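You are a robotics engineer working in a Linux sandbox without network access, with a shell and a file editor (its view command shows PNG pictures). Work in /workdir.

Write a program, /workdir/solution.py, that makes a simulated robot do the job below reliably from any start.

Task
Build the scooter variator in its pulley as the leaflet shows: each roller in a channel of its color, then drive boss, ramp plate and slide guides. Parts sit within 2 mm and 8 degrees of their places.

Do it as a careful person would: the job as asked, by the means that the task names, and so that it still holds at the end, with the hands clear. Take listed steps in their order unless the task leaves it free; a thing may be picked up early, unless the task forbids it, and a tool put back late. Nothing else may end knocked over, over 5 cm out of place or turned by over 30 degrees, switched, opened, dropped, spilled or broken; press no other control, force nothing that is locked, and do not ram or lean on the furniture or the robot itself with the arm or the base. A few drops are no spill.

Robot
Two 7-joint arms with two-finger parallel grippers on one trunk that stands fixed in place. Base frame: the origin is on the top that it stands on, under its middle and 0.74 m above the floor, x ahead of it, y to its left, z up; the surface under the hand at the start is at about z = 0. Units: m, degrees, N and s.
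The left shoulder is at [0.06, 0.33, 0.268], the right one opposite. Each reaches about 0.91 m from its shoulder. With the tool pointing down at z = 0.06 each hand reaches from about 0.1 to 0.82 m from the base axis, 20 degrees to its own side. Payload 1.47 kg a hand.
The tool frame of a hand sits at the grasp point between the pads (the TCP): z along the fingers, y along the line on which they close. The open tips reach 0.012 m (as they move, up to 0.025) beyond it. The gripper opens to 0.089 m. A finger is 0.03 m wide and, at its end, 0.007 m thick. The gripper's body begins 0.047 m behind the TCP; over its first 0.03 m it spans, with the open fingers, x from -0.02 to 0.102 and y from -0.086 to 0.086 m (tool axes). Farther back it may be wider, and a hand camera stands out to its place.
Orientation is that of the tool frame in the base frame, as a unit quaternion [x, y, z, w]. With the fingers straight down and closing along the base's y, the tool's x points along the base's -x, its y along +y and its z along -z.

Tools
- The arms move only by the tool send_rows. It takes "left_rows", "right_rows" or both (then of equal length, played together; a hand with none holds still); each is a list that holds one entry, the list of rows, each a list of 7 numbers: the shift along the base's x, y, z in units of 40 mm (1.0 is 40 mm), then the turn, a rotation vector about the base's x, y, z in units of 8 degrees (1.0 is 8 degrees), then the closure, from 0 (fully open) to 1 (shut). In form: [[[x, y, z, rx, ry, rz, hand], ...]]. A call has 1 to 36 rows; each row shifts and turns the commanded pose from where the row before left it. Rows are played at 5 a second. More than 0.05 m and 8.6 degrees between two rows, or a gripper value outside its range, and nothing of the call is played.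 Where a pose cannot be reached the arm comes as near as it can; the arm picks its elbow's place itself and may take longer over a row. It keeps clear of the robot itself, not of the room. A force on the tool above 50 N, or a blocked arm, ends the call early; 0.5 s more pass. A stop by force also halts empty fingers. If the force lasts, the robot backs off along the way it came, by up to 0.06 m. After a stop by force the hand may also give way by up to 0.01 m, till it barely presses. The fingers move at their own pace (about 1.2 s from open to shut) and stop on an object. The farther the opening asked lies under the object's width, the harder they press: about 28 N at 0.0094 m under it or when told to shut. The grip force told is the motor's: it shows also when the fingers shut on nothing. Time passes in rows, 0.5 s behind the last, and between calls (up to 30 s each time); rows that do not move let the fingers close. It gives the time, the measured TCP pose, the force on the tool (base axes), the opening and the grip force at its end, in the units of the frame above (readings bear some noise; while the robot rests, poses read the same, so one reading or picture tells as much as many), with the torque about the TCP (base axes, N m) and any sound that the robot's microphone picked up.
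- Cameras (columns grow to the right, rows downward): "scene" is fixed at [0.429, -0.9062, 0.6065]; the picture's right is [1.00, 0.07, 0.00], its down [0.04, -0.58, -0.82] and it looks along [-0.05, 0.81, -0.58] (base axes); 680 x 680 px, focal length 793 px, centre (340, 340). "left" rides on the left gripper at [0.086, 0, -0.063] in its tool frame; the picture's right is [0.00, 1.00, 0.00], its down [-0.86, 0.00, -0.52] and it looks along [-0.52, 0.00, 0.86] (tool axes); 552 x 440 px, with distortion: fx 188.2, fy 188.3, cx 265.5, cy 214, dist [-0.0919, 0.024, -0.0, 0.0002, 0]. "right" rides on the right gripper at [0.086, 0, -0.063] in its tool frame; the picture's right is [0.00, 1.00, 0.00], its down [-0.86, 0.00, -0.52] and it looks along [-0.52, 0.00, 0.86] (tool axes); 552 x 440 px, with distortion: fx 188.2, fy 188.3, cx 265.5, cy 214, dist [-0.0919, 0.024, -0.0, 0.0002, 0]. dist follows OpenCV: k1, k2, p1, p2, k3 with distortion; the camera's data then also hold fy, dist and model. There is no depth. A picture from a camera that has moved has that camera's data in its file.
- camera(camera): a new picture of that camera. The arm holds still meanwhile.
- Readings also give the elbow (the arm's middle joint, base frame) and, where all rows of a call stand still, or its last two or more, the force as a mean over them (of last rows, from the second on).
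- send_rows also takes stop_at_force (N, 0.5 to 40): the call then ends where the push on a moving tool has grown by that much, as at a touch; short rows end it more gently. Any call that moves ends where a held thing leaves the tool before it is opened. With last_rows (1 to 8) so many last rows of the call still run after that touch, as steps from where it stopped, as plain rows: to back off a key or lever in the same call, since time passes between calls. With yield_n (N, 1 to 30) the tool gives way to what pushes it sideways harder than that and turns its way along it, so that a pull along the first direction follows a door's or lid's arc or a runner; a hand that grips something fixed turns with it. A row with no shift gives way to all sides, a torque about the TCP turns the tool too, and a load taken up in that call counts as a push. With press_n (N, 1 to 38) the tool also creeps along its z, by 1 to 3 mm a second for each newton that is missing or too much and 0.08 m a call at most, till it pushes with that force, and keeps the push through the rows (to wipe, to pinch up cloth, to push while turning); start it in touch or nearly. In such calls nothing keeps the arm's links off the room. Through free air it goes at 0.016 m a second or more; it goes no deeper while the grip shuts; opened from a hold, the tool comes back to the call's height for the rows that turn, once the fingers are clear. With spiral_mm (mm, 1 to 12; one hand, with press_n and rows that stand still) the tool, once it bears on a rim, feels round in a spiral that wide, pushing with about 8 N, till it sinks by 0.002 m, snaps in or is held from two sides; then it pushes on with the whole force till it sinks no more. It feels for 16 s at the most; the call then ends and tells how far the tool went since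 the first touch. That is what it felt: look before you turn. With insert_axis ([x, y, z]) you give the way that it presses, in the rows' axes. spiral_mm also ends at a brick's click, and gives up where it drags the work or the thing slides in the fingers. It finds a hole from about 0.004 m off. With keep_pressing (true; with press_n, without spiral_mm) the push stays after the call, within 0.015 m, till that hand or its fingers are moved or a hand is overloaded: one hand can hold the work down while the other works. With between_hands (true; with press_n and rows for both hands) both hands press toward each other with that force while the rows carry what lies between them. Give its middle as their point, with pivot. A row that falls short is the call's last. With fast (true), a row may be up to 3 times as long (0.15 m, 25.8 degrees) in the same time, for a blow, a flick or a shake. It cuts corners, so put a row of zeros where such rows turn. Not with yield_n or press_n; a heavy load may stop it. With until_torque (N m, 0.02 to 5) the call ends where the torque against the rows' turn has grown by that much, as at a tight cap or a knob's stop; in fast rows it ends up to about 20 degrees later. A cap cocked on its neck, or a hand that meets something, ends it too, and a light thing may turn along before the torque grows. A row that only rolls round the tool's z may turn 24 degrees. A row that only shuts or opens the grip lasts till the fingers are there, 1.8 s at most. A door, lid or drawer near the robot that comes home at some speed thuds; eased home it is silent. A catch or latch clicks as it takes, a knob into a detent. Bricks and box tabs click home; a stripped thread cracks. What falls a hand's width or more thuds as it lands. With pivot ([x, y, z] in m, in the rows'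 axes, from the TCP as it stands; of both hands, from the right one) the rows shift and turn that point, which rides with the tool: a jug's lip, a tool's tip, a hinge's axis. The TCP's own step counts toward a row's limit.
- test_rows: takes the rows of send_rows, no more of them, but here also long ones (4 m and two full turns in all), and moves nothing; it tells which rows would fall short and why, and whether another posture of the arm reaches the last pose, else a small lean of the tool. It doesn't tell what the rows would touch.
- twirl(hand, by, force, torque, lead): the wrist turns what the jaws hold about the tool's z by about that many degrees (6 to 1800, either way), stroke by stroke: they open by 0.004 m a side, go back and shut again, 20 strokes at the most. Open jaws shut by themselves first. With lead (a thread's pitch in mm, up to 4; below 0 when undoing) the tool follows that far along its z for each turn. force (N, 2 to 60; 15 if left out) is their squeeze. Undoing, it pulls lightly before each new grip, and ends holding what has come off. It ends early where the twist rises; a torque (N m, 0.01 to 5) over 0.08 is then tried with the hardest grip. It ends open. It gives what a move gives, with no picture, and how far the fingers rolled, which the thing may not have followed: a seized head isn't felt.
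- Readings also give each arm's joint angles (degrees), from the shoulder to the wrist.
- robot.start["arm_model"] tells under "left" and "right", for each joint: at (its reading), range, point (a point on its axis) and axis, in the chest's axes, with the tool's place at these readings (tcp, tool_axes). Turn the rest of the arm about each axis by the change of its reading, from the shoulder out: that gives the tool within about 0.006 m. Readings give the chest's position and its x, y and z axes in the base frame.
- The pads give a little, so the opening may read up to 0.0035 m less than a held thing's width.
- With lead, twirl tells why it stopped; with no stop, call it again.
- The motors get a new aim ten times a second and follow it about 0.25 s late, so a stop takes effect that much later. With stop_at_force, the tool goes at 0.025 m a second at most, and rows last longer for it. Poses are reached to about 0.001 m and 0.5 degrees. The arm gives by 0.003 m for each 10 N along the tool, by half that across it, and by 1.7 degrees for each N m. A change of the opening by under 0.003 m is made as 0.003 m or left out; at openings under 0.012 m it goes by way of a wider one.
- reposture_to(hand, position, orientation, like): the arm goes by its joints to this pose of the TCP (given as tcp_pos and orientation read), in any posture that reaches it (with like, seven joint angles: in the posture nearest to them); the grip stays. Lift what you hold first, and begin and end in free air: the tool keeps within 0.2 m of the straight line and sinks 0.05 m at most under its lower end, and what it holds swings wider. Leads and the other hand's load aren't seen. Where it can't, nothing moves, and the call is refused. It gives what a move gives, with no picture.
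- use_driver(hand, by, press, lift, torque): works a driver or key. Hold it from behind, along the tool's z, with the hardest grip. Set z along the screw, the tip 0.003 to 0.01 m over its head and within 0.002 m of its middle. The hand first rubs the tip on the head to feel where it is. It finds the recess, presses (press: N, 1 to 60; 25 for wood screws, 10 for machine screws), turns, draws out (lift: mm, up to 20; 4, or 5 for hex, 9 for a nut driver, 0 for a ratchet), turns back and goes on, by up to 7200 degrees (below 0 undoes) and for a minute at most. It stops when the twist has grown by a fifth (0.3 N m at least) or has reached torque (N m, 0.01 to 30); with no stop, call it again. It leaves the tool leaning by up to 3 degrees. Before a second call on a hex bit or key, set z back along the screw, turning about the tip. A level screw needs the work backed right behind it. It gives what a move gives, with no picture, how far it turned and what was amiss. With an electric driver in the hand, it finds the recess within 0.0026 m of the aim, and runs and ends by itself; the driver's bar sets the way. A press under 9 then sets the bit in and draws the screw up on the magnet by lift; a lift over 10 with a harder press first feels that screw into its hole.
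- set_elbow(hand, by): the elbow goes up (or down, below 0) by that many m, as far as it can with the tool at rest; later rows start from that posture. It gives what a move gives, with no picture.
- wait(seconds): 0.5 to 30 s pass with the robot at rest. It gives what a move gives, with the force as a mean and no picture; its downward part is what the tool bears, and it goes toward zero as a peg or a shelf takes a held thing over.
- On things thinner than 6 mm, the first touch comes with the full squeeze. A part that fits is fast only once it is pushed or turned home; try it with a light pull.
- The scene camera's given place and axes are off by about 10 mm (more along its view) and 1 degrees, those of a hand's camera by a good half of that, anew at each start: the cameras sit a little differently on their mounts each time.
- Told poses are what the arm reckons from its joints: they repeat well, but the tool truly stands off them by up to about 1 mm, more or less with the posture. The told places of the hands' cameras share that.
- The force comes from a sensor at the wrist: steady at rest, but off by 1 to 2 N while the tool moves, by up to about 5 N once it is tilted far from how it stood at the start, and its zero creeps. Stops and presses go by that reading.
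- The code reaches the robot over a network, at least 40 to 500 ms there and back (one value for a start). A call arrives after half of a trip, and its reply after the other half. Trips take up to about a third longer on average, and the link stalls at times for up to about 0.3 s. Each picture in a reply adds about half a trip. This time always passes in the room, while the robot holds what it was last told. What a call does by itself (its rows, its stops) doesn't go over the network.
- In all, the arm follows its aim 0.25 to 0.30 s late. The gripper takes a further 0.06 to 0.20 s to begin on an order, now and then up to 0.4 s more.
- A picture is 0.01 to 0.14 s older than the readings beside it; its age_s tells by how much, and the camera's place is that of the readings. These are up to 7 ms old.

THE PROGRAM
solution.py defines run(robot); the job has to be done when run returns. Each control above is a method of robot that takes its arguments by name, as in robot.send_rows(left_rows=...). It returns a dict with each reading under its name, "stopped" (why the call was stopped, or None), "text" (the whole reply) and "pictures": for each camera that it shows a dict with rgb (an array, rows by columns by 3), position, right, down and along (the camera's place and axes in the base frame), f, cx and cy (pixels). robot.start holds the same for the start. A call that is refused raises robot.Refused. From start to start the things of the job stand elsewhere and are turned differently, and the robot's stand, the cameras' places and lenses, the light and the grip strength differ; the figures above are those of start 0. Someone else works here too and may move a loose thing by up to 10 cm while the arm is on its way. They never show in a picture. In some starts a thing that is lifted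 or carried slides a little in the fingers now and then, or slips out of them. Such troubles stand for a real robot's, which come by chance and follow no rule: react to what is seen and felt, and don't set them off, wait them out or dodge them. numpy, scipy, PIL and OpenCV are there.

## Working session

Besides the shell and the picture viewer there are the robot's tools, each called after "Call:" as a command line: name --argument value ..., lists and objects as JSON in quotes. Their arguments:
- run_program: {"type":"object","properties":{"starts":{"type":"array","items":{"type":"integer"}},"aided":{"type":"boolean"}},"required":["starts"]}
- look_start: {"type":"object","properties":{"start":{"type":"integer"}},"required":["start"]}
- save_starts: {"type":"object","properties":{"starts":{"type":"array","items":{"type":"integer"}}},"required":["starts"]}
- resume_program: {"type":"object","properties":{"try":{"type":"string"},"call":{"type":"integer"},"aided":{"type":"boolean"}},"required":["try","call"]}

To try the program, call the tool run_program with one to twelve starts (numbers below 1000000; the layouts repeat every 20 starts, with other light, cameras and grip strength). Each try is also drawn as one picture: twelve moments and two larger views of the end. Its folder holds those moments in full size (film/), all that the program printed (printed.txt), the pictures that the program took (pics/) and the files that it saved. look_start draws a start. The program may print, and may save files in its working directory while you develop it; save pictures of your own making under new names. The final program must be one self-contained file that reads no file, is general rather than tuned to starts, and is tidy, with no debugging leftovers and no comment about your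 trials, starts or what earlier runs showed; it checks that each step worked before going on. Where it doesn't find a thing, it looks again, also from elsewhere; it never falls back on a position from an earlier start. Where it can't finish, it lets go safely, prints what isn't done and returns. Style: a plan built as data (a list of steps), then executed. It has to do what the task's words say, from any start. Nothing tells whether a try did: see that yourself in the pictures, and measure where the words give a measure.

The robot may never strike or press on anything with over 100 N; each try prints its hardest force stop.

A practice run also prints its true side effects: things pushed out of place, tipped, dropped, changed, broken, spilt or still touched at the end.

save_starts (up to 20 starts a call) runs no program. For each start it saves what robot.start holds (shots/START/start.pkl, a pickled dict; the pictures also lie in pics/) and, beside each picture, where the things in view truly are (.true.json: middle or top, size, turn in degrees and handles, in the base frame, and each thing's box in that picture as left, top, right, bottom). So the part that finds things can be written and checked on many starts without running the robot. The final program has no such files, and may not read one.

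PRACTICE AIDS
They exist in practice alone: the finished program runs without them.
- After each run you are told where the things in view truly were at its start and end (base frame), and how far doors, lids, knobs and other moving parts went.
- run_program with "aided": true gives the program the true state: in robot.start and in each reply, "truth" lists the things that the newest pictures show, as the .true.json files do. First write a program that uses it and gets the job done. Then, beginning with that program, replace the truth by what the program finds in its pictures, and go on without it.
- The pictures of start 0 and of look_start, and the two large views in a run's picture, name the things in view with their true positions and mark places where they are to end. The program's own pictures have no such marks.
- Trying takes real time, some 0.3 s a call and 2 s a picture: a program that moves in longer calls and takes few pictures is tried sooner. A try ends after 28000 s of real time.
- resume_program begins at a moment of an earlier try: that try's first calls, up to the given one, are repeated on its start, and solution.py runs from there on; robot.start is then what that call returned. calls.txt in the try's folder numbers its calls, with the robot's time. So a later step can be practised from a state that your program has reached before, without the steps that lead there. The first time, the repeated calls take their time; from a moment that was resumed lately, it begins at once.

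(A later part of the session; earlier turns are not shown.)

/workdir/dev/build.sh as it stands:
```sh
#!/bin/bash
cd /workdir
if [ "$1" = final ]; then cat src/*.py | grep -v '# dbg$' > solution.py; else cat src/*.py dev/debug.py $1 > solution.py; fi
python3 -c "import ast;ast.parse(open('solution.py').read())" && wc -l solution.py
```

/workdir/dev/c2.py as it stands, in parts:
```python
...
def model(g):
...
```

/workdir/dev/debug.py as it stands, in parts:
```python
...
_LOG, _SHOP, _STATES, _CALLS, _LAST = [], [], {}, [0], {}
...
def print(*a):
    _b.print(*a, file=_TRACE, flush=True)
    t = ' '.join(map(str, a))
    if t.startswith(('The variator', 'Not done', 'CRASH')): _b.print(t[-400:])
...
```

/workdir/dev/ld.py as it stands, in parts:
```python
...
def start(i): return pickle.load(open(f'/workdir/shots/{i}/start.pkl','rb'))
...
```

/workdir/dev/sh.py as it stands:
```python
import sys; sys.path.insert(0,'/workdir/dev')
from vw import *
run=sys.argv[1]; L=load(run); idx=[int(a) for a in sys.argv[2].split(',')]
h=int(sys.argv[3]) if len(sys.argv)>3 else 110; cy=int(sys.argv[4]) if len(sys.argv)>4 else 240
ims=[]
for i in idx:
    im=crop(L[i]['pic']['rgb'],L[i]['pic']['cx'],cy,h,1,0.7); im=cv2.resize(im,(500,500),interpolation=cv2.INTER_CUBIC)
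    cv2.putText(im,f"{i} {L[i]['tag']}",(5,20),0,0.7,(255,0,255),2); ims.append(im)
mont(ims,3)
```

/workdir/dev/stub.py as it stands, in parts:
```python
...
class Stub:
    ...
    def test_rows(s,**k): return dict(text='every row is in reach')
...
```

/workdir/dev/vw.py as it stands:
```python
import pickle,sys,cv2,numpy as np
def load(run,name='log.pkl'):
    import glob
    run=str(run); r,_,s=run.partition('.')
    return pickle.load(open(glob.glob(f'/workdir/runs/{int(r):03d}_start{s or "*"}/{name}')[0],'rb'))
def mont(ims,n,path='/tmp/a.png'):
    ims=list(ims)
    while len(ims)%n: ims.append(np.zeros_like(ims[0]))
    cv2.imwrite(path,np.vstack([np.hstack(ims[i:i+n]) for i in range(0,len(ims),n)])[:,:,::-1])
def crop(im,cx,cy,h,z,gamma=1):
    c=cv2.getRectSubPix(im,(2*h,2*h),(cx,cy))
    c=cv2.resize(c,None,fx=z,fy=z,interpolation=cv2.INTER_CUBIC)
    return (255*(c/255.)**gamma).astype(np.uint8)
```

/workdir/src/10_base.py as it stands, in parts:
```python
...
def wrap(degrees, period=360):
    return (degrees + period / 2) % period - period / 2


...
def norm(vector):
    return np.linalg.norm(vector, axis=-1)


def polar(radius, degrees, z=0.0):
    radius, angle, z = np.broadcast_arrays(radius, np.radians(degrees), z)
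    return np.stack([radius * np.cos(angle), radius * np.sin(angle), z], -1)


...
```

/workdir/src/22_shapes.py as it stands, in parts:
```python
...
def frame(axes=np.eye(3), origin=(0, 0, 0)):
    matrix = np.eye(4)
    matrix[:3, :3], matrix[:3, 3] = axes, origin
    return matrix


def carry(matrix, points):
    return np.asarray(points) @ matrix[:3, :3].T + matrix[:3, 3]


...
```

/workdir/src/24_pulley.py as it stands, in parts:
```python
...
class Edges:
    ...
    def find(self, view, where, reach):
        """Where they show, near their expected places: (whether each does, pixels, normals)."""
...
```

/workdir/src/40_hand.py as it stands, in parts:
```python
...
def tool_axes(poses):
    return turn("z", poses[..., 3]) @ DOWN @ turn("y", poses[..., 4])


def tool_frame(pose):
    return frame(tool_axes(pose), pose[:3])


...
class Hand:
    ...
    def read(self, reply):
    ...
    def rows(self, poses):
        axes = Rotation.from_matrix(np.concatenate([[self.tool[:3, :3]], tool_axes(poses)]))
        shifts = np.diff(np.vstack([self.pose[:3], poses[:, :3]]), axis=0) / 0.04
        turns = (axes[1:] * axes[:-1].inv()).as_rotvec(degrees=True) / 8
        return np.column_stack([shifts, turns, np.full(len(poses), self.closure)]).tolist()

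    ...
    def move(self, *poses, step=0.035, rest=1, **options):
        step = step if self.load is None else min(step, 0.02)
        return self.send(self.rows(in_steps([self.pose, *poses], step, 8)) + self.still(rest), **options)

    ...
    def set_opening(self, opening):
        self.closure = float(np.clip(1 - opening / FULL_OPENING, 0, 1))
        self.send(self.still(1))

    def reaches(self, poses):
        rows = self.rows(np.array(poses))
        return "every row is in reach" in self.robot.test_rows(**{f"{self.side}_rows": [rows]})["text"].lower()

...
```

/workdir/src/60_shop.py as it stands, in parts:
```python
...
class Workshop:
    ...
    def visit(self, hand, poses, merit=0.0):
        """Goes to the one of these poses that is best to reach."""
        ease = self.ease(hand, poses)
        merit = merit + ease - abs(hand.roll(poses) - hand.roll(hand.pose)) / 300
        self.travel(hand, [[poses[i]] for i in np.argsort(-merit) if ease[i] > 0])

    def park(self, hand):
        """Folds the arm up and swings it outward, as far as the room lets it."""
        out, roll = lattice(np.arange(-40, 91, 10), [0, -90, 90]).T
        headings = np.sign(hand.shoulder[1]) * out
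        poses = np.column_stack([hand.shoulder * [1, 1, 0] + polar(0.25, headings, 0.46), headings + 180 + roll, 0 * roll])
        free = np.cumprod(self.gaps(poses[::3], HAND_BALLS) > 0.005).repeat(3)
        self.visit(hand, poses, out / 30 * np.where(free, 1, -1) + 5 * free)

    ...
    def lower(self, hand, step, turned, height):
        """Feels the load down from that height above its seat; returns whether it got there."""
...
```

```bash
cd /workdir && python3 dev/sh.py 24.8 42,44,48,59,65,77 120 215; awk '/state at call 437/,0' runs/024_start8/trace.txt | grep -v 'hypoth\|tilted\|unreach' | cut -c1-200 | sed -n 16,200p
```

```text
    [pic 85 review]
    pulley [-0.03  0.09 -0.01  0.06] 117.0
    boss? 0.03448276 0.5905173
ramp plate
    [state at call 471, cpu 40]
    choices [(4.9, [0.24, -0.01], 'left', True), (4.2, [0.24, -0.01], 'right', True), (0.8, [0.24, -0.01], 'left', False)]
    [pic 86 examine]
    [pic 87 examine]
    examined [232.3 -14.1   6.5] 0.3 [240.6 -11.1  -1.1] 90.0 up [0. 0. 1.] 0.067
    choices [(4.9, [0.24, -0.01], 'left', True), (4.1, [0.24, -0.01], 'right', True), (0.8, [0.24, -0.01], 'left', False)]
    [pic 88 pick]
    again [-0.1  0.  -0.3] 0.134 grasp [90.  0.] 0.032 0.046
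    gripped 0.0308 [ 0.1 -0.4 -0.3] [-0.6  0.1 -0.4]
    [pic 89 seat_plate] held [ 0.  -0.6 -0.4] tilt 0
    pulley [ 0.51 -0.08  0.09  0.14] 32.0
    plate 58 1.77 72.1
    down [-0.4 -0.2  1.4  0.1 -0. ] [-0.8  0.1 -0.5]
    [pic 90 seat_plate] held [-1.3 -0.7  0.1] tilt 4
    pulley [-0.76  0.23 -2.28  0.36] 36.0
    plate 30 3.99 46.6
    down [ 0.6  0.3  1.2 -0.  -0. ] [-1.3  0.2 -0.1]
    [pic 91 seat_plate] held [ 0.5 -0.3  0.3] tilt 4
    pulley [ 0.02 -0.07  0.01  0.02] 36.0
    plate 32 2.21 46.8
    down [-0.1 -0.4  0.8  0.3  0. ] [-1.5 -0.1  0. ]
    [pic 92 seat_plate] held [-0.9 -1.2 -0.1] tilt 4
    pulley [-0.09  0.15 -0.04  0.29] 42.0
    plate 32 0.36 46.4
    [pic 93 review] plate r0.0 z55 tilt0 yaw1;
    pulley [ 0.16 -0.27  0.03 -0.71] 57.0
    plate sits 77 [[-0.12, 0.71], [-0.21, 1.24], [0.29, 1.06]]
slide guide at 30 degrees
    [state at call 507, cpu 42]
    choices [(3.5, [0.39, 0.13], 'left', True), (3.2, [0.11, 0.06], 'left', True), (2.6, [0.39, 0.13], 'right', True)]
    [pic 94 examine]
    [pic 95 examine]
    examined [391.7 128.4   6.1] 0.1 [391.6 129.3  -0.1] -49.6 up [0. 0. 1.] 0.092
    choices [(3.1, [0.39, 0.13], 'right', True), (1.0, [0.39, 0.13], 'left', False), (0.3, [0.39, 0.13], 'right', False)]
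slide guide at 30 degrees
    [state at call 513, cpu 45]
    choices [(3.2, [0.11, 0.06], 'left', True), (3.1, [0.39, 0.13], 'right', True), (2.1, [0.11, 0.06], 'right', True)]
    [pic 96 examine]
    [pic 97 examine]
    examined [109.1  62.7   8.9] 0.2 [109.2  63.1  -1.2] 83.7 up [0. 0. 1.] 0.105
    choices [(4.7, [0.11, 0.07], 'left', True), (3.4, [0.11, 0.07], 'right', True), (1.0, [0.11, 0.07], 'left', False)]
    [pic 98 pick]
    again [-0.   0.2  0.2] 0.139 grasp [84.  0.] 0.017 0.031
    gripped 0.0167 [-0.6 -0.   0.1] [-0.9  0.3 -0.4]
    [pic 99 seat_guide] held [-1.   0.   0.1] tilt 1
    pulley [-0.06  0.13  0.04  0.23] 57.0
    notch 66 0.76
      on fin False [-1.4 -0.1  7.9] [ 0.8  0.2 -0.3]
      against [0.9 0.4 8.7] [ 1.  -0.2 -0.1]
      foot in False [0.2 0.7 3.2] [ 0.5 -2.3  0.1]
      home [ 0.9  0.6 -0. ] [ 0.2 -0.3  0. ]
    [pic 100 review] plate r0.0 z55 tilt0 yaw1; guide r46.9 z56 tilt0 yaw0;
    pulley [-0.65  0.22  0.59 -0.37] 57.0
    [pic 101 guide_sits]
    [pic 102 guide_sits]
    guide 30 [ 0.7 -0.4  0.4]
slide guide at 150 degrees
    [state at call 551, cpu 49]
    choices [(3.9, [0.39, 0.13], 'right', True), (1.0, [0.39, 0.13], 'left', False), (0.3, [0.39, 0.13], 'right', False)]
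    [pic 103 calibrate]
    [pic 104 calibrate]
    [pic 105 calibrate]
    [pic 106 calibrate]
    [pic 107 calibrate]
  calibrated right [ 0.357   0.2809 98.9975 -0.    ] [-0.0006 -0.0017  0.0063  0.0995 -0.1572  0.0678] 52.6 5
    [pic 108 examine]
    [pic 109 examine]
    examined [391.9 129.5   5.5] 0.2 [392.1 130.9  -1. ] -48.6 up [0. 0. 1.] 0.109
    choices [(4.6, [0.39, 0.13], 'right', True), (1.0, [0.39, 0.13], 'right', False), (0.3, [0.39, 0.13], 'left', False)]
    [pic 110 pick]
    again [ 0.1 -0.1  0.1] 0.081 grasp [-49.   0.] 0.017 0.031
    gripped 0.0167 [ 0.4  0.7 -0.4] [-0.3  0.4  0.6]
    [pic 111 seat_guide] held [-0.6 -0.1 -0.4] tilt 0
    pulley [ 0.28 -0.2  -0.02  0.32] 60.0
    notch 52 0.61
      on fin False [-2.1 -0.   8.5] [-0.3 -0.6  0.2]
      against [1.4 0.8 7.5] [-1.3 -0.6  0.7]
      foot in False [1.3 0.3 3.2] [-1.1 -0.4  0.2]
      home [0.  0.1 0.3] [-0.3 -0.3  0.4]
    [pic 112 review] plate r0.0 z55 tilt0 yaw1; guide r46.9 z56 tilt0 yaw-1; guide r45.9 z56 tilt0 yaw0;
    pulley [ 0.14  0.23  0.03 -0.04] 60.0
    [pic 113 guide_sits]
    [pic 114 guide_sits]
    guide 30 [ 0.3 -0.1  0.4]
    [pic 115 guide_sits]
    [pic 116 guide_sits]
    guide 150 [ 0.6 -0.2  0.8]
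slide guide at 270 degrees
    [state at call 612, cpu 53]
    choices [(-1.3, [0.17, 0.38], 'left', False)]
    [pic 117 examine]
    [pic 118 examine]
    examined [170.8 386.2  10.2] 0.0 [170.8 387.2  -0.6] 72.9 up [0. 0. 1.] 0.113
    choices [(-0.6, [0.17, 0.39], 'left', False)]
    [pic 119 pick]
    again [0.  0.  0.3] 0.043 grasp [-17.  24.] 0.015 0.028999999999999998
    gripped 0.0148 [-0.1  0.3 -0. ] [ 0.5  1.1 -0.4]
    set down [  0.303   0.462   0.03  300.     24.   ] [ 0.2  0.7 -0.1]
slide guide at 270 degrees
    [state at call 640, cpu 56]
    choices [(4.7, [0.3, 0.47], 'left', True), (1.0, [0.3, 0.47], 'left', False), (-0.7, [0.3, 0.47], 'right', False)]
    [pic 120 examine]
    [pic 121 examine]
    examined [298.5 468.6   9.7] 0.2 [298.4 469.   -0.7] 29.7 up [0. 0. 1.] 0.107
    choices [(4.7, [0.3, 0.47], 'left', True), (1.0, [0.3, 0.47], 'left', False)]
    [pic 122 pick]
    again [ 0.3 -0.   0.1] 0.048 grasp [210.   0.] 0.017 0.031
    gripped 0.0167 [ 0.   0.4 -0.1] [-0.9  0.  -0.3]
    [pic 123 seat_guide] held [-0.1  0.  -0.3] tilt 0
    pulley [-1.39 -1.8   0.1  -0.5 ] 25.0
    notch 26 0.8
      on fin False [-0.6  0.2  8.3] [-0.7  0.3 -0.4]
      against [1.3 0.4 6.6] [-1.3  0.8 -0.1]
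      foot in False [1.  0.8 4.3] [-0.6  0.5 -0.5]
      home [0.1 0.6 0. ] [-0.5  0.8 -0.8]
    [pic 124 review] plate r0.0 z55 tilt0 yaw0; guide r46.2 z56 tilt0 yaw-1; guide r45.5 z56 tilt0 yaw0; guide r45.3 z56 tilt0 yaw0;
    pulley [ 0.54  0.01 -0.05 -0.29] 59.0
    [pic 125 guide_sits]
    [pic 126 guide_sits]
    guide 30 [-0.7  1.   1. ]
    [pic 127 guide_sits]
    [pic 128 guide_sits]
    guide 150 [ 0.5 -0.3  0.5]
    [pic 129 guide_sits]
    [pic 130 guide_sits]
    guide 270 [-2.   0.5  0.8]
    astray slide guide [  0.  -46.   51.7]
slide guide at 270 degrees
    [state at call 690, cpu 60]
    choices [(8.7, [0.4, 0.29], 'left', False), (7.7, [0.4, 0.29], 'right', False)]
    gripped 0.0167 [-0.2 -0.  -0.3] [-0.5  0.4 -0.3]
    set down [  0.471   0.375   0.029 210.      0.   ] [ 0.2 -0.5  3.3]
    [pic 131 review] plate r0.0 z55 tilt0 yaw0; guide r46.2 z56 tilt0 yaw-1; guide r45.3 z56 tilt0 yaw-1;
    pulley [ 0.1  -0.01 -0.4   0.2 ] 59.0
    [pic 132 guide_sits]
    [pic 133 guide_sits]
    guide 30 [-0.4  0.6  1.2]
    [pic 134 guide_sits]
    [pic 135 guide_sits]
    guide 150 [ 0.4 -0.1  0.6]
slide guide at 270 degrees
    [state at call 720, cpu 60]
    choices [(4.7, [0.48, 0.38], 'left', True), (1.0, [0.48, 0.38], 'left', False), (-0.7, [0.48, 0.38], 'right', False)]
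    [pic 136 examine]
    [pic 137 examine]
    examined [478.3 376.9   7.7] 0.4 [477.9 377.6  -1.6] 29.8 up [0. 0. 1.] 0.112
    choices [(4.7, [0.48, 0.38], 'left', True), (1.0, [0.48, 0.38], 'left', False)]
    [pic 138 pick]
    again [-0.  -0.1  0.4] 0.049 grasp [210.   0.] 0.017 0.031
    gripped 0.0167 [ 0.2  0.4 -0.3] [-0.7  0.6 -0.4]
    [pic 139 seat_guide] held [ 0.  -0.3 -0.6] tilt 1
    pulley [-0.38  0.17  0.12  0.49] 27.0
    notch 26 -0.12
      on fin False [-1.8 -0.4  8.4] [-0.5  0.7 -0.7]
      against [1.  0.8 7. ] [-1.4  0.5  0.1]
      foot in False [ 0.9 -0.2  4. ] [-0.7  1.5 -0.4]
      home [0.7 0.1 1. ] [-1.3  1.  -0.2]
    [pic 140 review] plate r0.0 z55 tilt0 yaw0; guide r46.2 z56 tilt0 yaw-1; guide r46.5 z56 tilt0 yaw0; guide r45.3 z56 tilt0 yaw0;
    pulley [ 0.65 -0.15 -0.11 -0.71] 60.0
    [pic 141 guide_sits]
    [pic 142 guide_sits]
    guide 30 [-0.5  0.6  0.7]
    [pic 143 guide_sits]
    [pic 144 guide_sits]
    guide 150 [ 0.5 -0.2  0.1]
    [pic 145 guide_sits]
    [pic 146 guide_sits]
    guide 270 [-0.7  0.7  0.8]
The variator is built.
[calls 771]
```

View /tmp/a.png

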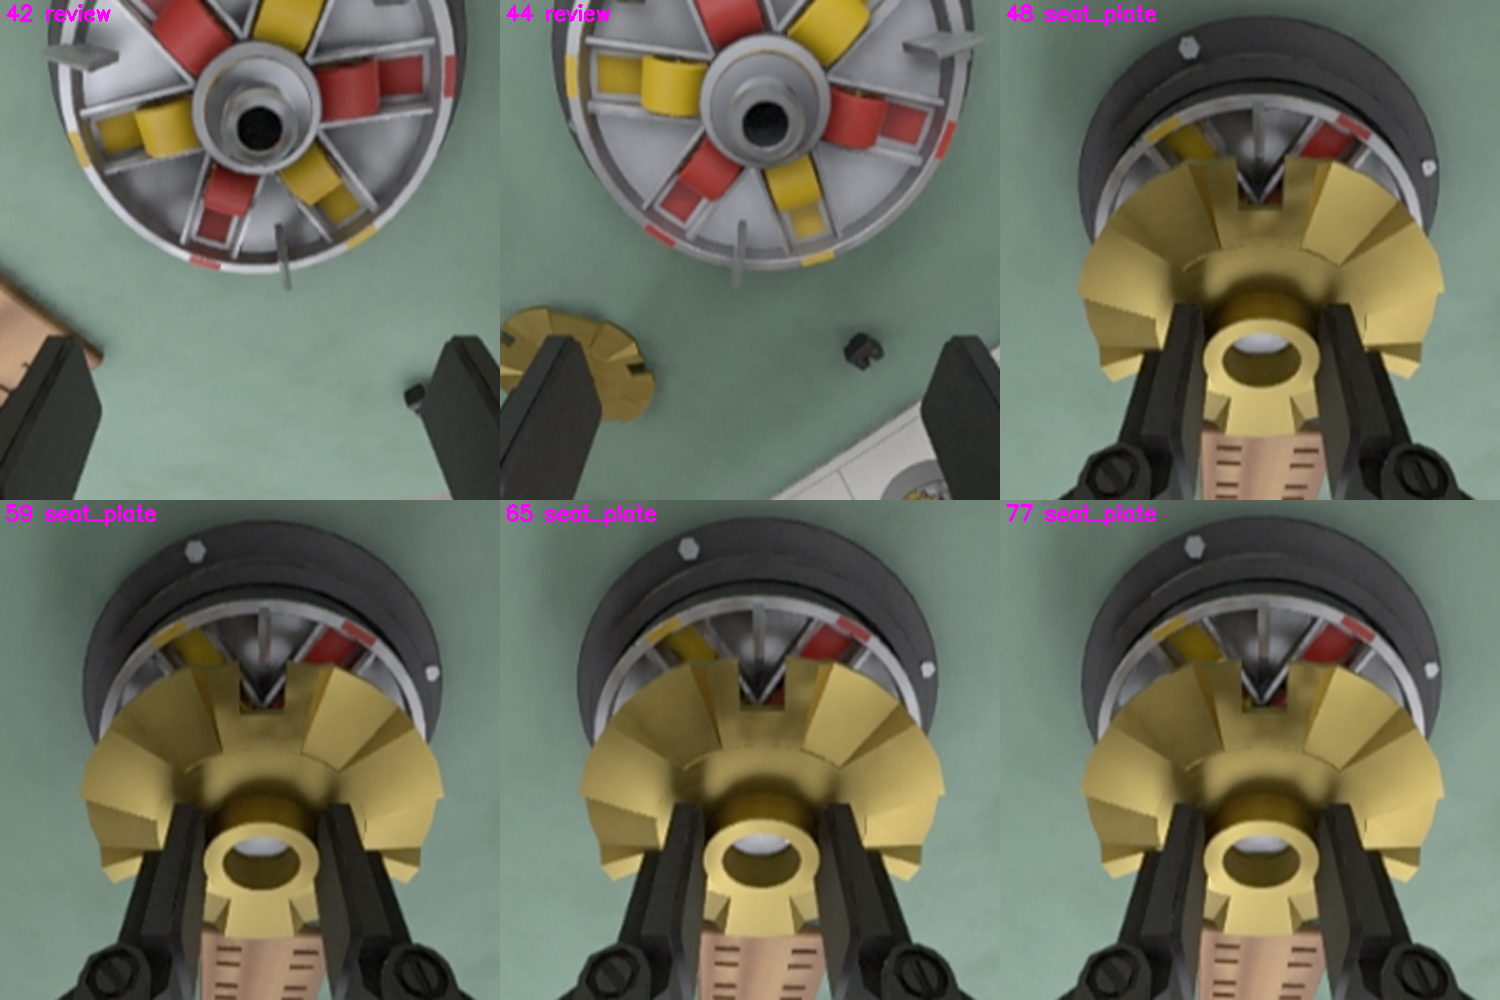

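```bash
cd /workdir && cat > dev/kin.py <<'E'
def fk(model, q):
    T=np.eye(4); pts=[]
    for at,p,a,v in zip(model['at'],model['point'],model['axis'],q):
        p=np.array(p); pts.append(carry(T,p))
        R=Rotation.from_rotvec(np.array(a)/norm(a)*(v-at),degrees=True).as_matrix()
        T=T@frame(R,p-R@p)
    tool=T@frame(np.array(model['tool_axes']).T,model['tcp']); tool[2,3]+=0.268
    return tool,np.array(pts)+[0,0,0.268]
def ik(model,pose,like):
    G=tool_frame(np.array(pose,float)); lo,hi=np.array(model['range']).T
    def e(q):
        T,_=fk(model,q)
        return np.r_[(T[:3,3]-G[:3,3])*1000,Rotation.from_matrix(T[:3,:3]@G[:3,:3].T).as_rotvec(degrees=True)*5,(q-like)*0.003]
    r=least_squares(e,np.clip(like,lo+1,hi-1),bounds=(lo,hi))
    return r.x,norm(r.fun[:6])
E
cat > /tmp/k.py <<'E'
exec(open('/workdir/dev/ld.py').read()); exec(open('/workdir/dev/kin.py').read())
M=start(0)['arm_model']['left']
for like in ([0,-10,0,40,0,50,0],[0,-10,0,40,170,-50,0]):
  for z in (0.02,0.1,0.2,0.3):
    for r in (0.11,0.13,0.16,0.2,0.3,0.4,0.5,0.6):
        like=np.array(like,float)
        q,e=ik(M,[0.06+r,0.33,z,180 if like[4]==0 else 0,0],like)
        T,p=fk(M,q)
        print(z,r,q.round(0),round(e,1),'elbow',(p[3]-[0.06,0.33,0]).round(2))
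E
python3 /tmp/k.py
```

```text
0.02 0.11 [ -43. -116.   95.  181.   89.  121.  -47.] 48.7 elbow [-0.15 -0.22  0.14]
0.02 0.13 [ -44. -106.   94.  181.   90.  110.  -46.] 34.5 elbow [-0.17 -0.23  0.18]
0.02 0.16 [-44. -93.  91. 181.  90.  95. -45.] 12.3 elbow [-0.17 -0.24  0.25]
0.02 0.2 [-22. -27.  39. 181.  40.  26. -24.] 0.0 elbow [-0.08 -0.07  0.55]
0.02 0.3 [  0.  -3.  -0. 164.   0.  20.  -0.] 0.0 elbow [ 0.04 -0.    0.56]
0.02 0.4 [  0.  11.  -0. 144.   0.  25.  -0.] 0.0 elbow [ 0.11 -0.    0.54]
0.02 0.5 [ -0.  25.  -0. 122.   0.  33.  -0.] 0.0 elbow [ 0.17 -0.    0.51]
0.02 0.6 [-0. 40. -0. 95.  0. 44.  0.] 0.0 elbow [ 0.23 -0.    0.46]
0.1 0.11 [ -48. -116.   52.  181.   50.  117.  -50.] 18.3 elbow [-0.16 -0.23  0.17]
0.1 0.13 [ -48. -116.   57.  181.   56.  116.  -49.] 6.7 elbow [-0.15 -0.24  0.17]
0.1 0.16 [-35. -87.  49. 181.  49.  87. -36.] 0.0 elbow [-0.21 -0.2   0.32]
0.1 0.2 [  0. -51.  -0. 178.   0.  53.   0.] 0.0 elbow [-0.2   0.    0.49]
0.1 0.3 [  0. -21.  -0. 161.   0.  40.   0.] 0.0 elbow [-0.05  0.    0.56]
0.1 0.4 [  0.  -1.  -0. 142.   0.  39.   0.] 0.0 elbow [ 0.05 -0.    0.56]
0.1 0.5 [  0.  15.  -0. 120.   0.  45.   0.] 0.0 elbow [ 0.13 -0.    0.54]
0.1 0.6 [-0. 33. -0. 94.  0. 54.  0.] 0.0 elbow [ 0.2  -0.    0.49]
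0.2 0.11 [ -0. -90.  -0. 172.   0.  98.   0.] 0.0 elbow [-0.29 -0.    0.32]
0.2 0.13 [ -0. -83.  -0. 171.   0.  92.   0.] 0.0 elbow [-0.28 -0.    0.35]
0.2 0.16 [  0. -73.  -0. 169.   0.  84.   0.] 0.0 elbow [-0.26  0.    0.4 ]
0.2 0.2 [  0. -60.  -0. 165.   0.  75.   0.] 0.0 elbow [-0.23  0.    0.46]
0.2 0.3 [  0. -33.  -0. 151.   0.  61.   0.] 0.0 elbow [-0.11  0.    0.54]
0.2 0.4 [  0. -11.  -0. 134.   0.  57.   0.] 0.0 elbow [-0.01 -0.    0.57]
0.2 0.5 [  0.   7.  -0. 113.   0.  60.   0.] 0.0 elbow [ 0.09 -0.    0.55]
0.2 0.6 [-0. 27. -0. 86.  0. 67.  0.] 0.0 elbow [ 0.18 -0.    0.51]
0.3 0.11 [ -0. -78.  -0. 152.   0. 105.   0.] 0.0 elbow [-0.28 -0.    0.38]
0.3 0.13 [ -0. -73.  -0. 152.   0. 102.   0.] 0.0 elbow [-0.27 -0.    0.4 ]
0.3 0.16 [  0. -67.  -0. 150.   0.  96.   0.] 0.0 elbow [-0.25  0.    0.43]
0.3 0.2 [  0. -57.  -0. 148.   0.  90.   0.] 0.0 elbow [-0.22  0.    0.47]
0.3 0.3 [  0. -35.  -0. 137.   0.  79.   0.] 0.0 elbow [-0.13  0.    0.54]
0.3 0.4 [  0. -15.  -0. 121.   0.  74.   0.] 0.0 elbow [-0.03 -0.    0.56]
0.3 0.5 [  0.   4.  -0. 100.   0.  76.   0.] 0.0 elbow [ 0.07 -0.    0.56]
0.3 0.6 [-0. 26. -0. 71.  0. 83.  0.] 0.0 elbow [ 0.17 -0.    0.51]
0.02 0.11 [ 12. -10.  -9. 171. 175. -19.   8.] 0.0 elbow [0.   0.01 0.57]
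0.02 0.13 [ 17.  -6. -15. 167. 175. -19.   7.] 0.0 elbow [0.02 0.01 0.56]
0.02 0.16 [ 55.  -2. -53. 161. 175. -20.   7.] 0.0 elbow [0.05 0.01 0.56]
0.02 0.2 [-20.   5.  22. 153. 175. -22.   6.] 0.0 elbow [0.08 0.01 0.56]
0.02 0.3 [ -6.  19.   8. 133. 175. -29.   5.] 0.0 elbow [0.14 0.01 0.53]
0.02 0.4 [ -4.  33.   6. 109. 175. -39.   5.] 0.0 elbow [0.2  0.01 0.49]
0.02 0.5 [ -3.  50.   5.  78. 175. -52.   4.] 0.0 elbow [0.26 0.01 0.42]
0.02 0.6 [-10.  90.  89.  26.  90. -88.  16.] 18.7 elbow [ 0.3  -0.    0.27]
0.1 0.11 [ 11. -31.  -7. 168. 175. -43.   9.] 0.0 elbow [-0.1   0.03  0.55]
0.1 0.13 [ 11. -25.  -8. 164. 175. -41.   8.] 0.0 elbow [-0.08  0.02  0.56]
0.1 0.16 [ 13. -18. -10. 159. 175. -39.   7.] 0.0 elbow [-0.04  0.02  0.56]
0.1 0.2 [ 20. -10. -18. 151. 175. -39.   7.] 0.0 elbow [0.   0.02 0.57]
0.1 0.3 [-22.   8.  24. 131. 175. -42.   6.] 0.0 elbow [0.09 0.01 0.55]
0.1 0.4 [ -7.  24.   9. 107. 175. -49.   5.] 0.0 elbow [0.17 0.01 0.51]
0.1 0.5 [ -4.  43.   6.  76. 175. -61.   3.] 0.0 elbow [0.24 0.01 0.45]
0.1 0.6 [-10.  83.  92.  26.  90. -94.  16.] 22.5 elbow [ 0.3 -0.   0.3]
0.2 0.11 [ 14. -43.  -7. 157. 175. -65.  11.] 0.0 elbow [-0.15  0.04  0.52]
0.2 0.13 [ 13. -37.  -7. 154. 175. -63.  10.] 0.0 elbow [-0.13  0.04  0.53]
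0.2 0.16 [ 14. -30.  -9. 149. 175. -61.   9.] 0.0 elbow [-0.1   0.03  0.55]
0.2 0.2 [ 16. -22. -12. 143. 175. -59.   7.] 0.0 elbow [-0.06  0.03  0.56]
0.2 0.3 [-91.  15. 102. 124. 163. -60.  20.] 0.0 elbow [0.05 0.07 0.55]
0.2 0.4 [-12.  17.  15. 100. 175. -63.   5.] 0.0 elbow [0.14 0.01 0.53]
0.2 0.5 [ -4.  39.   8.  66. 175. -75.   3.] 0.0 elbow [0.23 0.01 0.46]
0.2 0.6 [-10.  70.  70.  26. 115. -95.  15.] 38.2 elbow [ 0.29 -0.    0.35]
0.3 0.11 [ 18. -44.  -7. 142. 175. -83.  14.] 0.0 elbow [-0.16  0.06  0.51]
0.3 0.13 [ 17. -40.  -8. 139. 175. -81.  12.] 0.0 elbow [-0.14  0.05  0.53]
0.3 0.16 [ 16. -34.  -9. 135. 175. -78.  10.] 0.0 elbow [-0.11  0.04  0.54]
0.3 0.2 [ 18. -26. -11. 129. 175. -76.   8.] 0.0 elbow [-0.07  0.03  0.55]
0.3 0.3 [ 46.  -7. -41. 111. 175. -75.   6.] 0.0 elbow [0.03 0.02 0.56]
0.3 0.4 [-15.  15.  19.  87. 175. -79.   5.] 0.0 elbow [0.13 0.02 0.54]
0.3 0.5 [ -3.  44.   7.  42. 175. -94.   2.] 0.0 elbow [0.24 0.   0.44]
0.3 0.6 [ -8.  57.  46.  26. 140. -95.  11.] 66.0 elbow [ 0.27 -0.    0.4 ]
```

```bash
cd /workdir && cat > /tmp/x.py <<'E'
def _x(shop, plan):
    hand = shop.hands[0]; shop.park(shop.hands[1]); robot = shop.robot
    def rep(tag):
        r = _LAST['reply']
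        print(tag, 'pose', hand.pose.round(3), 'J', np.round(r['left_joint angles']), 'elbow', (np.array(r['left_elbow']) - hand.shoulder * [1, 1, 0]).round(2), 't', r['time'], r['stopped'])
    def P(r, h, z, roll, lean=0): return np.r_[hand.shoulder[:2] + polar(r, h)[:2], z, h + 180 + roll, lean]
    print('park J', _LAST['reply']['right_joint angles'], _LAST['reply']['right_elbow'])
    hand.move(P(0.3, -20, 0.3, 0), P(0.3, -20, 0.2, 0)); rep('normal')
    for roll, j5 in ((0, 170), (90, 170), (180, 170)):
        pose = P(0.25, -20, 0.2, roll)
        try:
            r = robot.reposture_to(hand='left', position=pose[:3].tolist(), orientation=Rotation.from_matrix(tool_axes(pose)).as_quat().tolist(), like=[25, -10, 0, 135, j5, -60, wrap(180 - roll)])
            hand.read(r); rep('flipped %d' % roll); print(r['text'][:300]); break
        except robot.Refused as e:
            print('refused', roll, e)
    base = hand.roll(hand.pose)
    for r, h, z, roll, lean in ((0.25, -20, 0.1, base, 0), (0.16, -20, 0.1, base, 0), (0.13, 0, 0.1, base, 0), (0.16, 20, 0.1, 90, 0), (0.16, 20, 0.1, 180, 0), (0.16, -20, 0.1, 270, 0), (0.3, -40, 0.1, 180, 0), (0.3, -40, 0.1, 180, 20), (0.3, -40, 0.1, 90, 20),(0.3, -40, 0.1, 90, -20), (0.45, -70, 0.1, 180, 0), (0.2, -70, 0.16, 180, 0)):
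        pose = P(r, h, z, roll, lean)
        if hand.reaches([pose]): hand.move(pose)
        rep('  %s' % ((r, h, z, roll, lean),))
    for r in (0.1, 0.12, 0.14, 0.16):
        for roll in (0, 90, 180, 270):
            way = [P(0.2, -70, 0.1, 180), P(0.2, -30, 0.1, (180 + roll) / 2), P(0.2, 0, 0.1, roll), P(r, 0, 0.1, roll), P(r, 0, 0.025, roll)]
            print(r, roll, hand.reaches(way))
    pose = P(0.25, -20, 0.2, 90)
    hand.move(P(0.25, -20, 0.2, 180), pose); rep('back')
    try:
        r = robot.reposture_to(hand='left', position=pose[:3].tolist(), orientation=Rotation.from_matrix(tool_axes(pose)).as_quat().tolist(), like=[20, -45, 0, 158, 0, 67, 0])
        hand.read(r); rep('normal again')
    except robot.Refused as e:
        print('refused', e)
execute = _x
E
dev/build.sh /tmp/x.py
```

```text
1846 solution.py
```

Call:
run_program --starts '[2]' --aided true

```text
start 2: the program ran to its end; ended at 25 s after 11 calls; force stops 0; side effects: none; picture: runs/025_start2/film.png
truly, at the start (base frame, m): red roller middle [0.21, 0.414, 0.02], turned -79.0 degrees; yellow roller middle [0.22, 0.363, 0.02], turned -79.0 degrees; red roller middle [0.23, 0.312, 0.02], turned -79.0 degrees; yellow roller middle [0.263, 0.424, 0.02], turned -79.0 degrees; red roller middle [0.273, 0.373, 0.02], turned -79.0 degrees; yellow roller middle [0.283, 0.322, 0.02], turned -79.0 degrees; drive boss middle [0.23, -0.156, 0.025], turned 84.0 degrees; ramp plate middle [0.312, -0.039, 0.01], turned 153.0 degrees; slide guide middle [0.179, 0.133, 0.008], turned 66.0 degrees; slide guide middle [0.199, 0.043, 0.008], turned -18.0 degrees; slide guide middle [0.278, -0.251, 0.008], turned 161.0 degrees; leaflet middle [0.596, 0.228,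 0.133], turned -75.0 degrees; variator pulley middle [0.305, 0.15, 0.035], turned -90.0 degrees
truly, at the end (base frame, m): red roller middle [0.21, 0.414, 0.02], turned -79.0 degrees; yellow roller middle [0.22, 0.363, 0.02], turned -79.0 degrees; red roller middle [0.23, 0.312, 0.02], turned -79.0 degrees; yellow roller middle [0.263, 0.424, 0.02], turned -79.0 degrees; red roller middle [0.273, 0.373, 0.02], turned -79.0 degrees; yellow roller middle [0.283, 0.322, 0.02], turned -79.0 degrees; drive boss middle [0.23, -0.156, 0.025], turned 84.0 degrees; ramp plate middle [0.312, -0.039, 0.01], turned 153.0 degrees; slide guide middle [0.179, 0.133, 0.008], turned 66.0 degrees; slide guide middle [0.199, 0.043, 0.008], turned -18.0 degrees; slide guide middle [0.278, -0.251, 0.008], turned 161.0 degrees; roller rest middle [0.247, 0.367, 0.007], turned -79.0 degrees; variator pulley middle [0.305, 0.15, 0.035], turned -90.0 degrees; leaflet middle [0.596, 0.228, 0.133], turned -75.0 degrees
, z, roll, lean),))
    ~~~^^^^^^^^^^^^^^^^^^^^^^^^^^^^^^^^^^^
  File "solution.py", line 1819, in rep
    print(tag, 'pose', hand.pose.round(3), 'J', np.round(r['left_joint angles']), 'elbow', (np.array(r['left_elbow']) - hand.shoulder * [1, 1, 0]).round(2), 't', r['time'], r['stopped'])
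                                                         ~^^^^^^^^^^^^^^^^^^^^^
KeyError: 'left_joint angles'
```

```bash
cd /workdir && cat runs/025_start2/trace.txt | cut -c1-400 | head -20
```

```text
  first look [  0.597   0.223 -74.4  ] 2.24 [0.298 0.156 0.   ] 3.11
park J [-35.7, -45.0, -25.0, 108.7, -18.7, 112.3, -61.3] [-0.0939, -0.247, 0.509]
normal pose [  0.27    0.361   0.317 117.581  -0.255] J [-150. -108.   15.  130.   35.  154.  175.] elbow [ 0.26 -0.14  0.23] t 11.7 None
flipped 0 pose [  0.294   0.244   0.2   159.831   0.093] J [  46.  -12.  -22.  134.  174.  -58. -173.] elbow [0.   0.02 0.56] t 20.3 None
time: 20.3
left_tcp_pos: [0.2945, 0.2445, 0.2003]
left_orientation: [0.984, -0.175, 0.001, -0.001]
left_wrist_force: [0.2, 0.3, -0.4]
left_ft_torque: [-0.04, 0.03, -0.01]
left_gripper_width: 0.0889
left_finger_force: 0.0
left_joint angles: [45.7, -12.2, -21.9, 133.7, 174.5, -57.7, -173.0]
left_elbow
  (0.25, -20, 0.1, np.float64(-0.13647807554940528), 0) pose [  0.295   0.245   0.1   159.852  -0.185] J [  98.   -3.  -77.  141.  176.  -40. -176.] elbow [ 0.05 -0.01  0.56] t 22.1 None
  (0.16, -20, 0.1, np.float64(-0.13647807554940528), 0) pose [  0.211   0.275   0.1   159.965   0.186] J [  81.  -30.  -44.  162.  150.  -45. -137.] elbow [0.02 0.12 0.54] t 23.7 None
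  (0.13, 0, 0.1, np.float64(-0.13647807554940528), 0) pose [  0.189   0.33    0.1   179.885   0.115] J [  63.  -41.  -40.  168.  147.  -50. -127.] elbow [-0.04  0.16  0.52] t 25.2 None
    [unreach] left [  0.21    0.385   0.1   290.      0.   ] 1 left hand would fall short: row 1 (row 1: the arm would meet the robot's body; short by 0.01 m and 18.0 degrees; another posture of the arm reaches the last pose)
CRASH Traceback (most recent call last):
  File "solution.py", line 1809, in run
    _run(_Robot(robot))
```

```bash
cd /workdir && cat > /tmp/x.py <<'E'
def _x(shop, plan):
    robot = shop.robot
    print(robot.start['arm_model']['right']['axis'], robot.start['arm_model']['right']['range'], robot.start['arm_model']['right']['at'])
    for k in (0, 1):
        hand = shop.hands[k]; shop.park(shop.hands[1 - k]); side = hand.side; sg = 1 - 2 * k
        def rep(tag):
            r = robot.wait(seconds=0.5)
            print(tag, 'J', np.round(r[side + '_joint angles']), 'elbow', (np.array(r[side + '_elbow']) - hand.shoulder * [1, 1, 0]).round(2), 't', r['time'])
        def P(r, h, z, roll, lean=0): return np.r_[hand.shoulder[:2] + polar(r, h * sg)[:2], z, h * sg + roll, lean]
        def repost(pose, like):
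            try:
                r = robot.reposture_to(hand=side, position=pose[:3].tolist(), orientation=Rotation.from_matrix(tool_axes(pose)).as_quat().tolist(), like=like)
                hand.read(r); rep('repostured')
            except robot.Refused as e:
                print('refused', e)
        shop.visit(hand, np.array([P(0.25, -30, 0.2, 90)])); rep('normal')
        repost(P(0.25, -30, 0.2, 90), [30, -10, 0, 135, 170, -60, 0])
        def go(*a):
            way = [P(*b) for b in a]
            if hand.reaches(way): hand.move(*way)
            rep('  %s' % (a[-1],))
        hand.set_opening(0.03)
        for roll in (90, -90, 130, -130, 0):
            go((0.25, -30, 0.15, 0), (0.25, -30, 0.15, roll), (0.25, 0, 0.1, roll))
            res = ''
            for r in (0.11, 0.12, 0.13, 0.14, 0.15, 0.17, 0.19, 0.21):
                t = robot.test_rows(**{side + '_rows': [hand.rows(np.array([P(r, 0, 0.1, roll), P(r, 0, 0.045, roll), P(r, 0, 0.1, roll), P(0.25, 0, 0.1, roll)]))]})['text']
                res += ' %.2f:%s' % (r, 'ok' if 'every row is in reach' in t.lower() else t[t.find('(row'):][:50])
            print(roll, res)
            if abs(roll) == 90: go((0.16, 0, 0.1, roll))
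            go((0.25, -30, 0.15, roll))
        for a in ((0.3, -50, 0.1, 0, 20), (0.3, -50, 0.1, 90, 20), (0.3, -50, 0.1, 90, -20), (0.3, -50, 0.1, 0, 0), (0.45, -70, 0.1, 0, 0), (0.51, -70, 0.1, -90, 0), (0.3, -70, 0.28, -90), (0.25, -30, 0.2, 0), (0.25, -30, 0.2, 90)):
            go(a)
        repost(P(0.25, -30, 0.2, 90), [30, -45, 0, 158, 0, 67, 0])
execute = _x
E
dev/build.sh /tmp/x.py
```

```text
1849 solution.py
```

Call:
run_program --starts '[2]' --aided true

```text
start 2: the program ran to its end; ended at 245 s after 223 calls; force stops 0; side effects: none; picture: runs/026_start2/film.png
truly, at the start (base frame, m): red roller middle [0.21, 0.414, 0.02], turned -79.0 degrees; yellow roller middle [0.22, 0.363, 0.02], turned -79.0 degrees; red roller middle [0.23, 0.312, 0.02], turned -79.0 degrees; yellow roller middle [0.263, 0.424, 0.02], turned -79.0 degrees; red roller middle [0.273, 0.373, 0.02], turned -79.0 degrees; yellow roller middle [0.283, 0.322, 0.02], turned -79.0 degrees; drive boss middle [0.23, -0.156, 0.025], turned 84.0 degrees; ramp plate middle [0.312, -0.039, 0.01], turned 153.0 degrees; slide guide middle [0.179, 0.133, 0.008], turned 66.0 degrees; slide guide middle [0.199, 0.043, 0.008], turned -18.0 degrees; slide guide middle [0.278, -0.251, 0.008], turned 161.0 degrees; leaflet middle [0.596, 0.228, 0.133], turned -75.0 degrees; variator pulley middle [0.305, 0.15, 0.035], turned -90.0 degrees
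truly, at the end (base frame, m): red roller middle [0.21, 0.414, 0.02], turned -79.0 degrees; yellow roller middle [0.22, 0.363, 0.02], turned -79.0 degrees; red roller middle [0.23, 0.312, 0.02], turned -79.0 degrees; yellow roller middle [0.263, 0.424, 0.02], turned -79.0 degrees; red roller middle [0.273, 0.373, 0.02], turned -79.0 degrees; yellow roller middle [0.283, 0.322, 0.02], turned -79.0 degrees; drive boss middle [0.23, -0.156, 0.025], turned 84.0 degrees; ramp plate middle [0.312, -0.039, 0.01], turned 153.0 degrees; slide guide middle [0.179, 0.133, 0.008], turned 66.0 degrees; slide guide middle [0.199, 0.043, 0.008], turned -18.0 degrees; slide guide middle [0.278, -0.251, 0.008], turned 161.0 degrees; variator pulley middle [0.305, 0.15, 0.035], turned -90.0 degrees
Not done: red roller at 0 degrees, red roller at 120 degrees, red roller at 240 degrees, yellow roller at 60 degrees, yellow roller at 180 degrees, yellow roller at 300 degrees, drive boss, ramp plate, slide guide at 30 degrees, slide guide at 150 degrees, slide guide at 270 degrees
```

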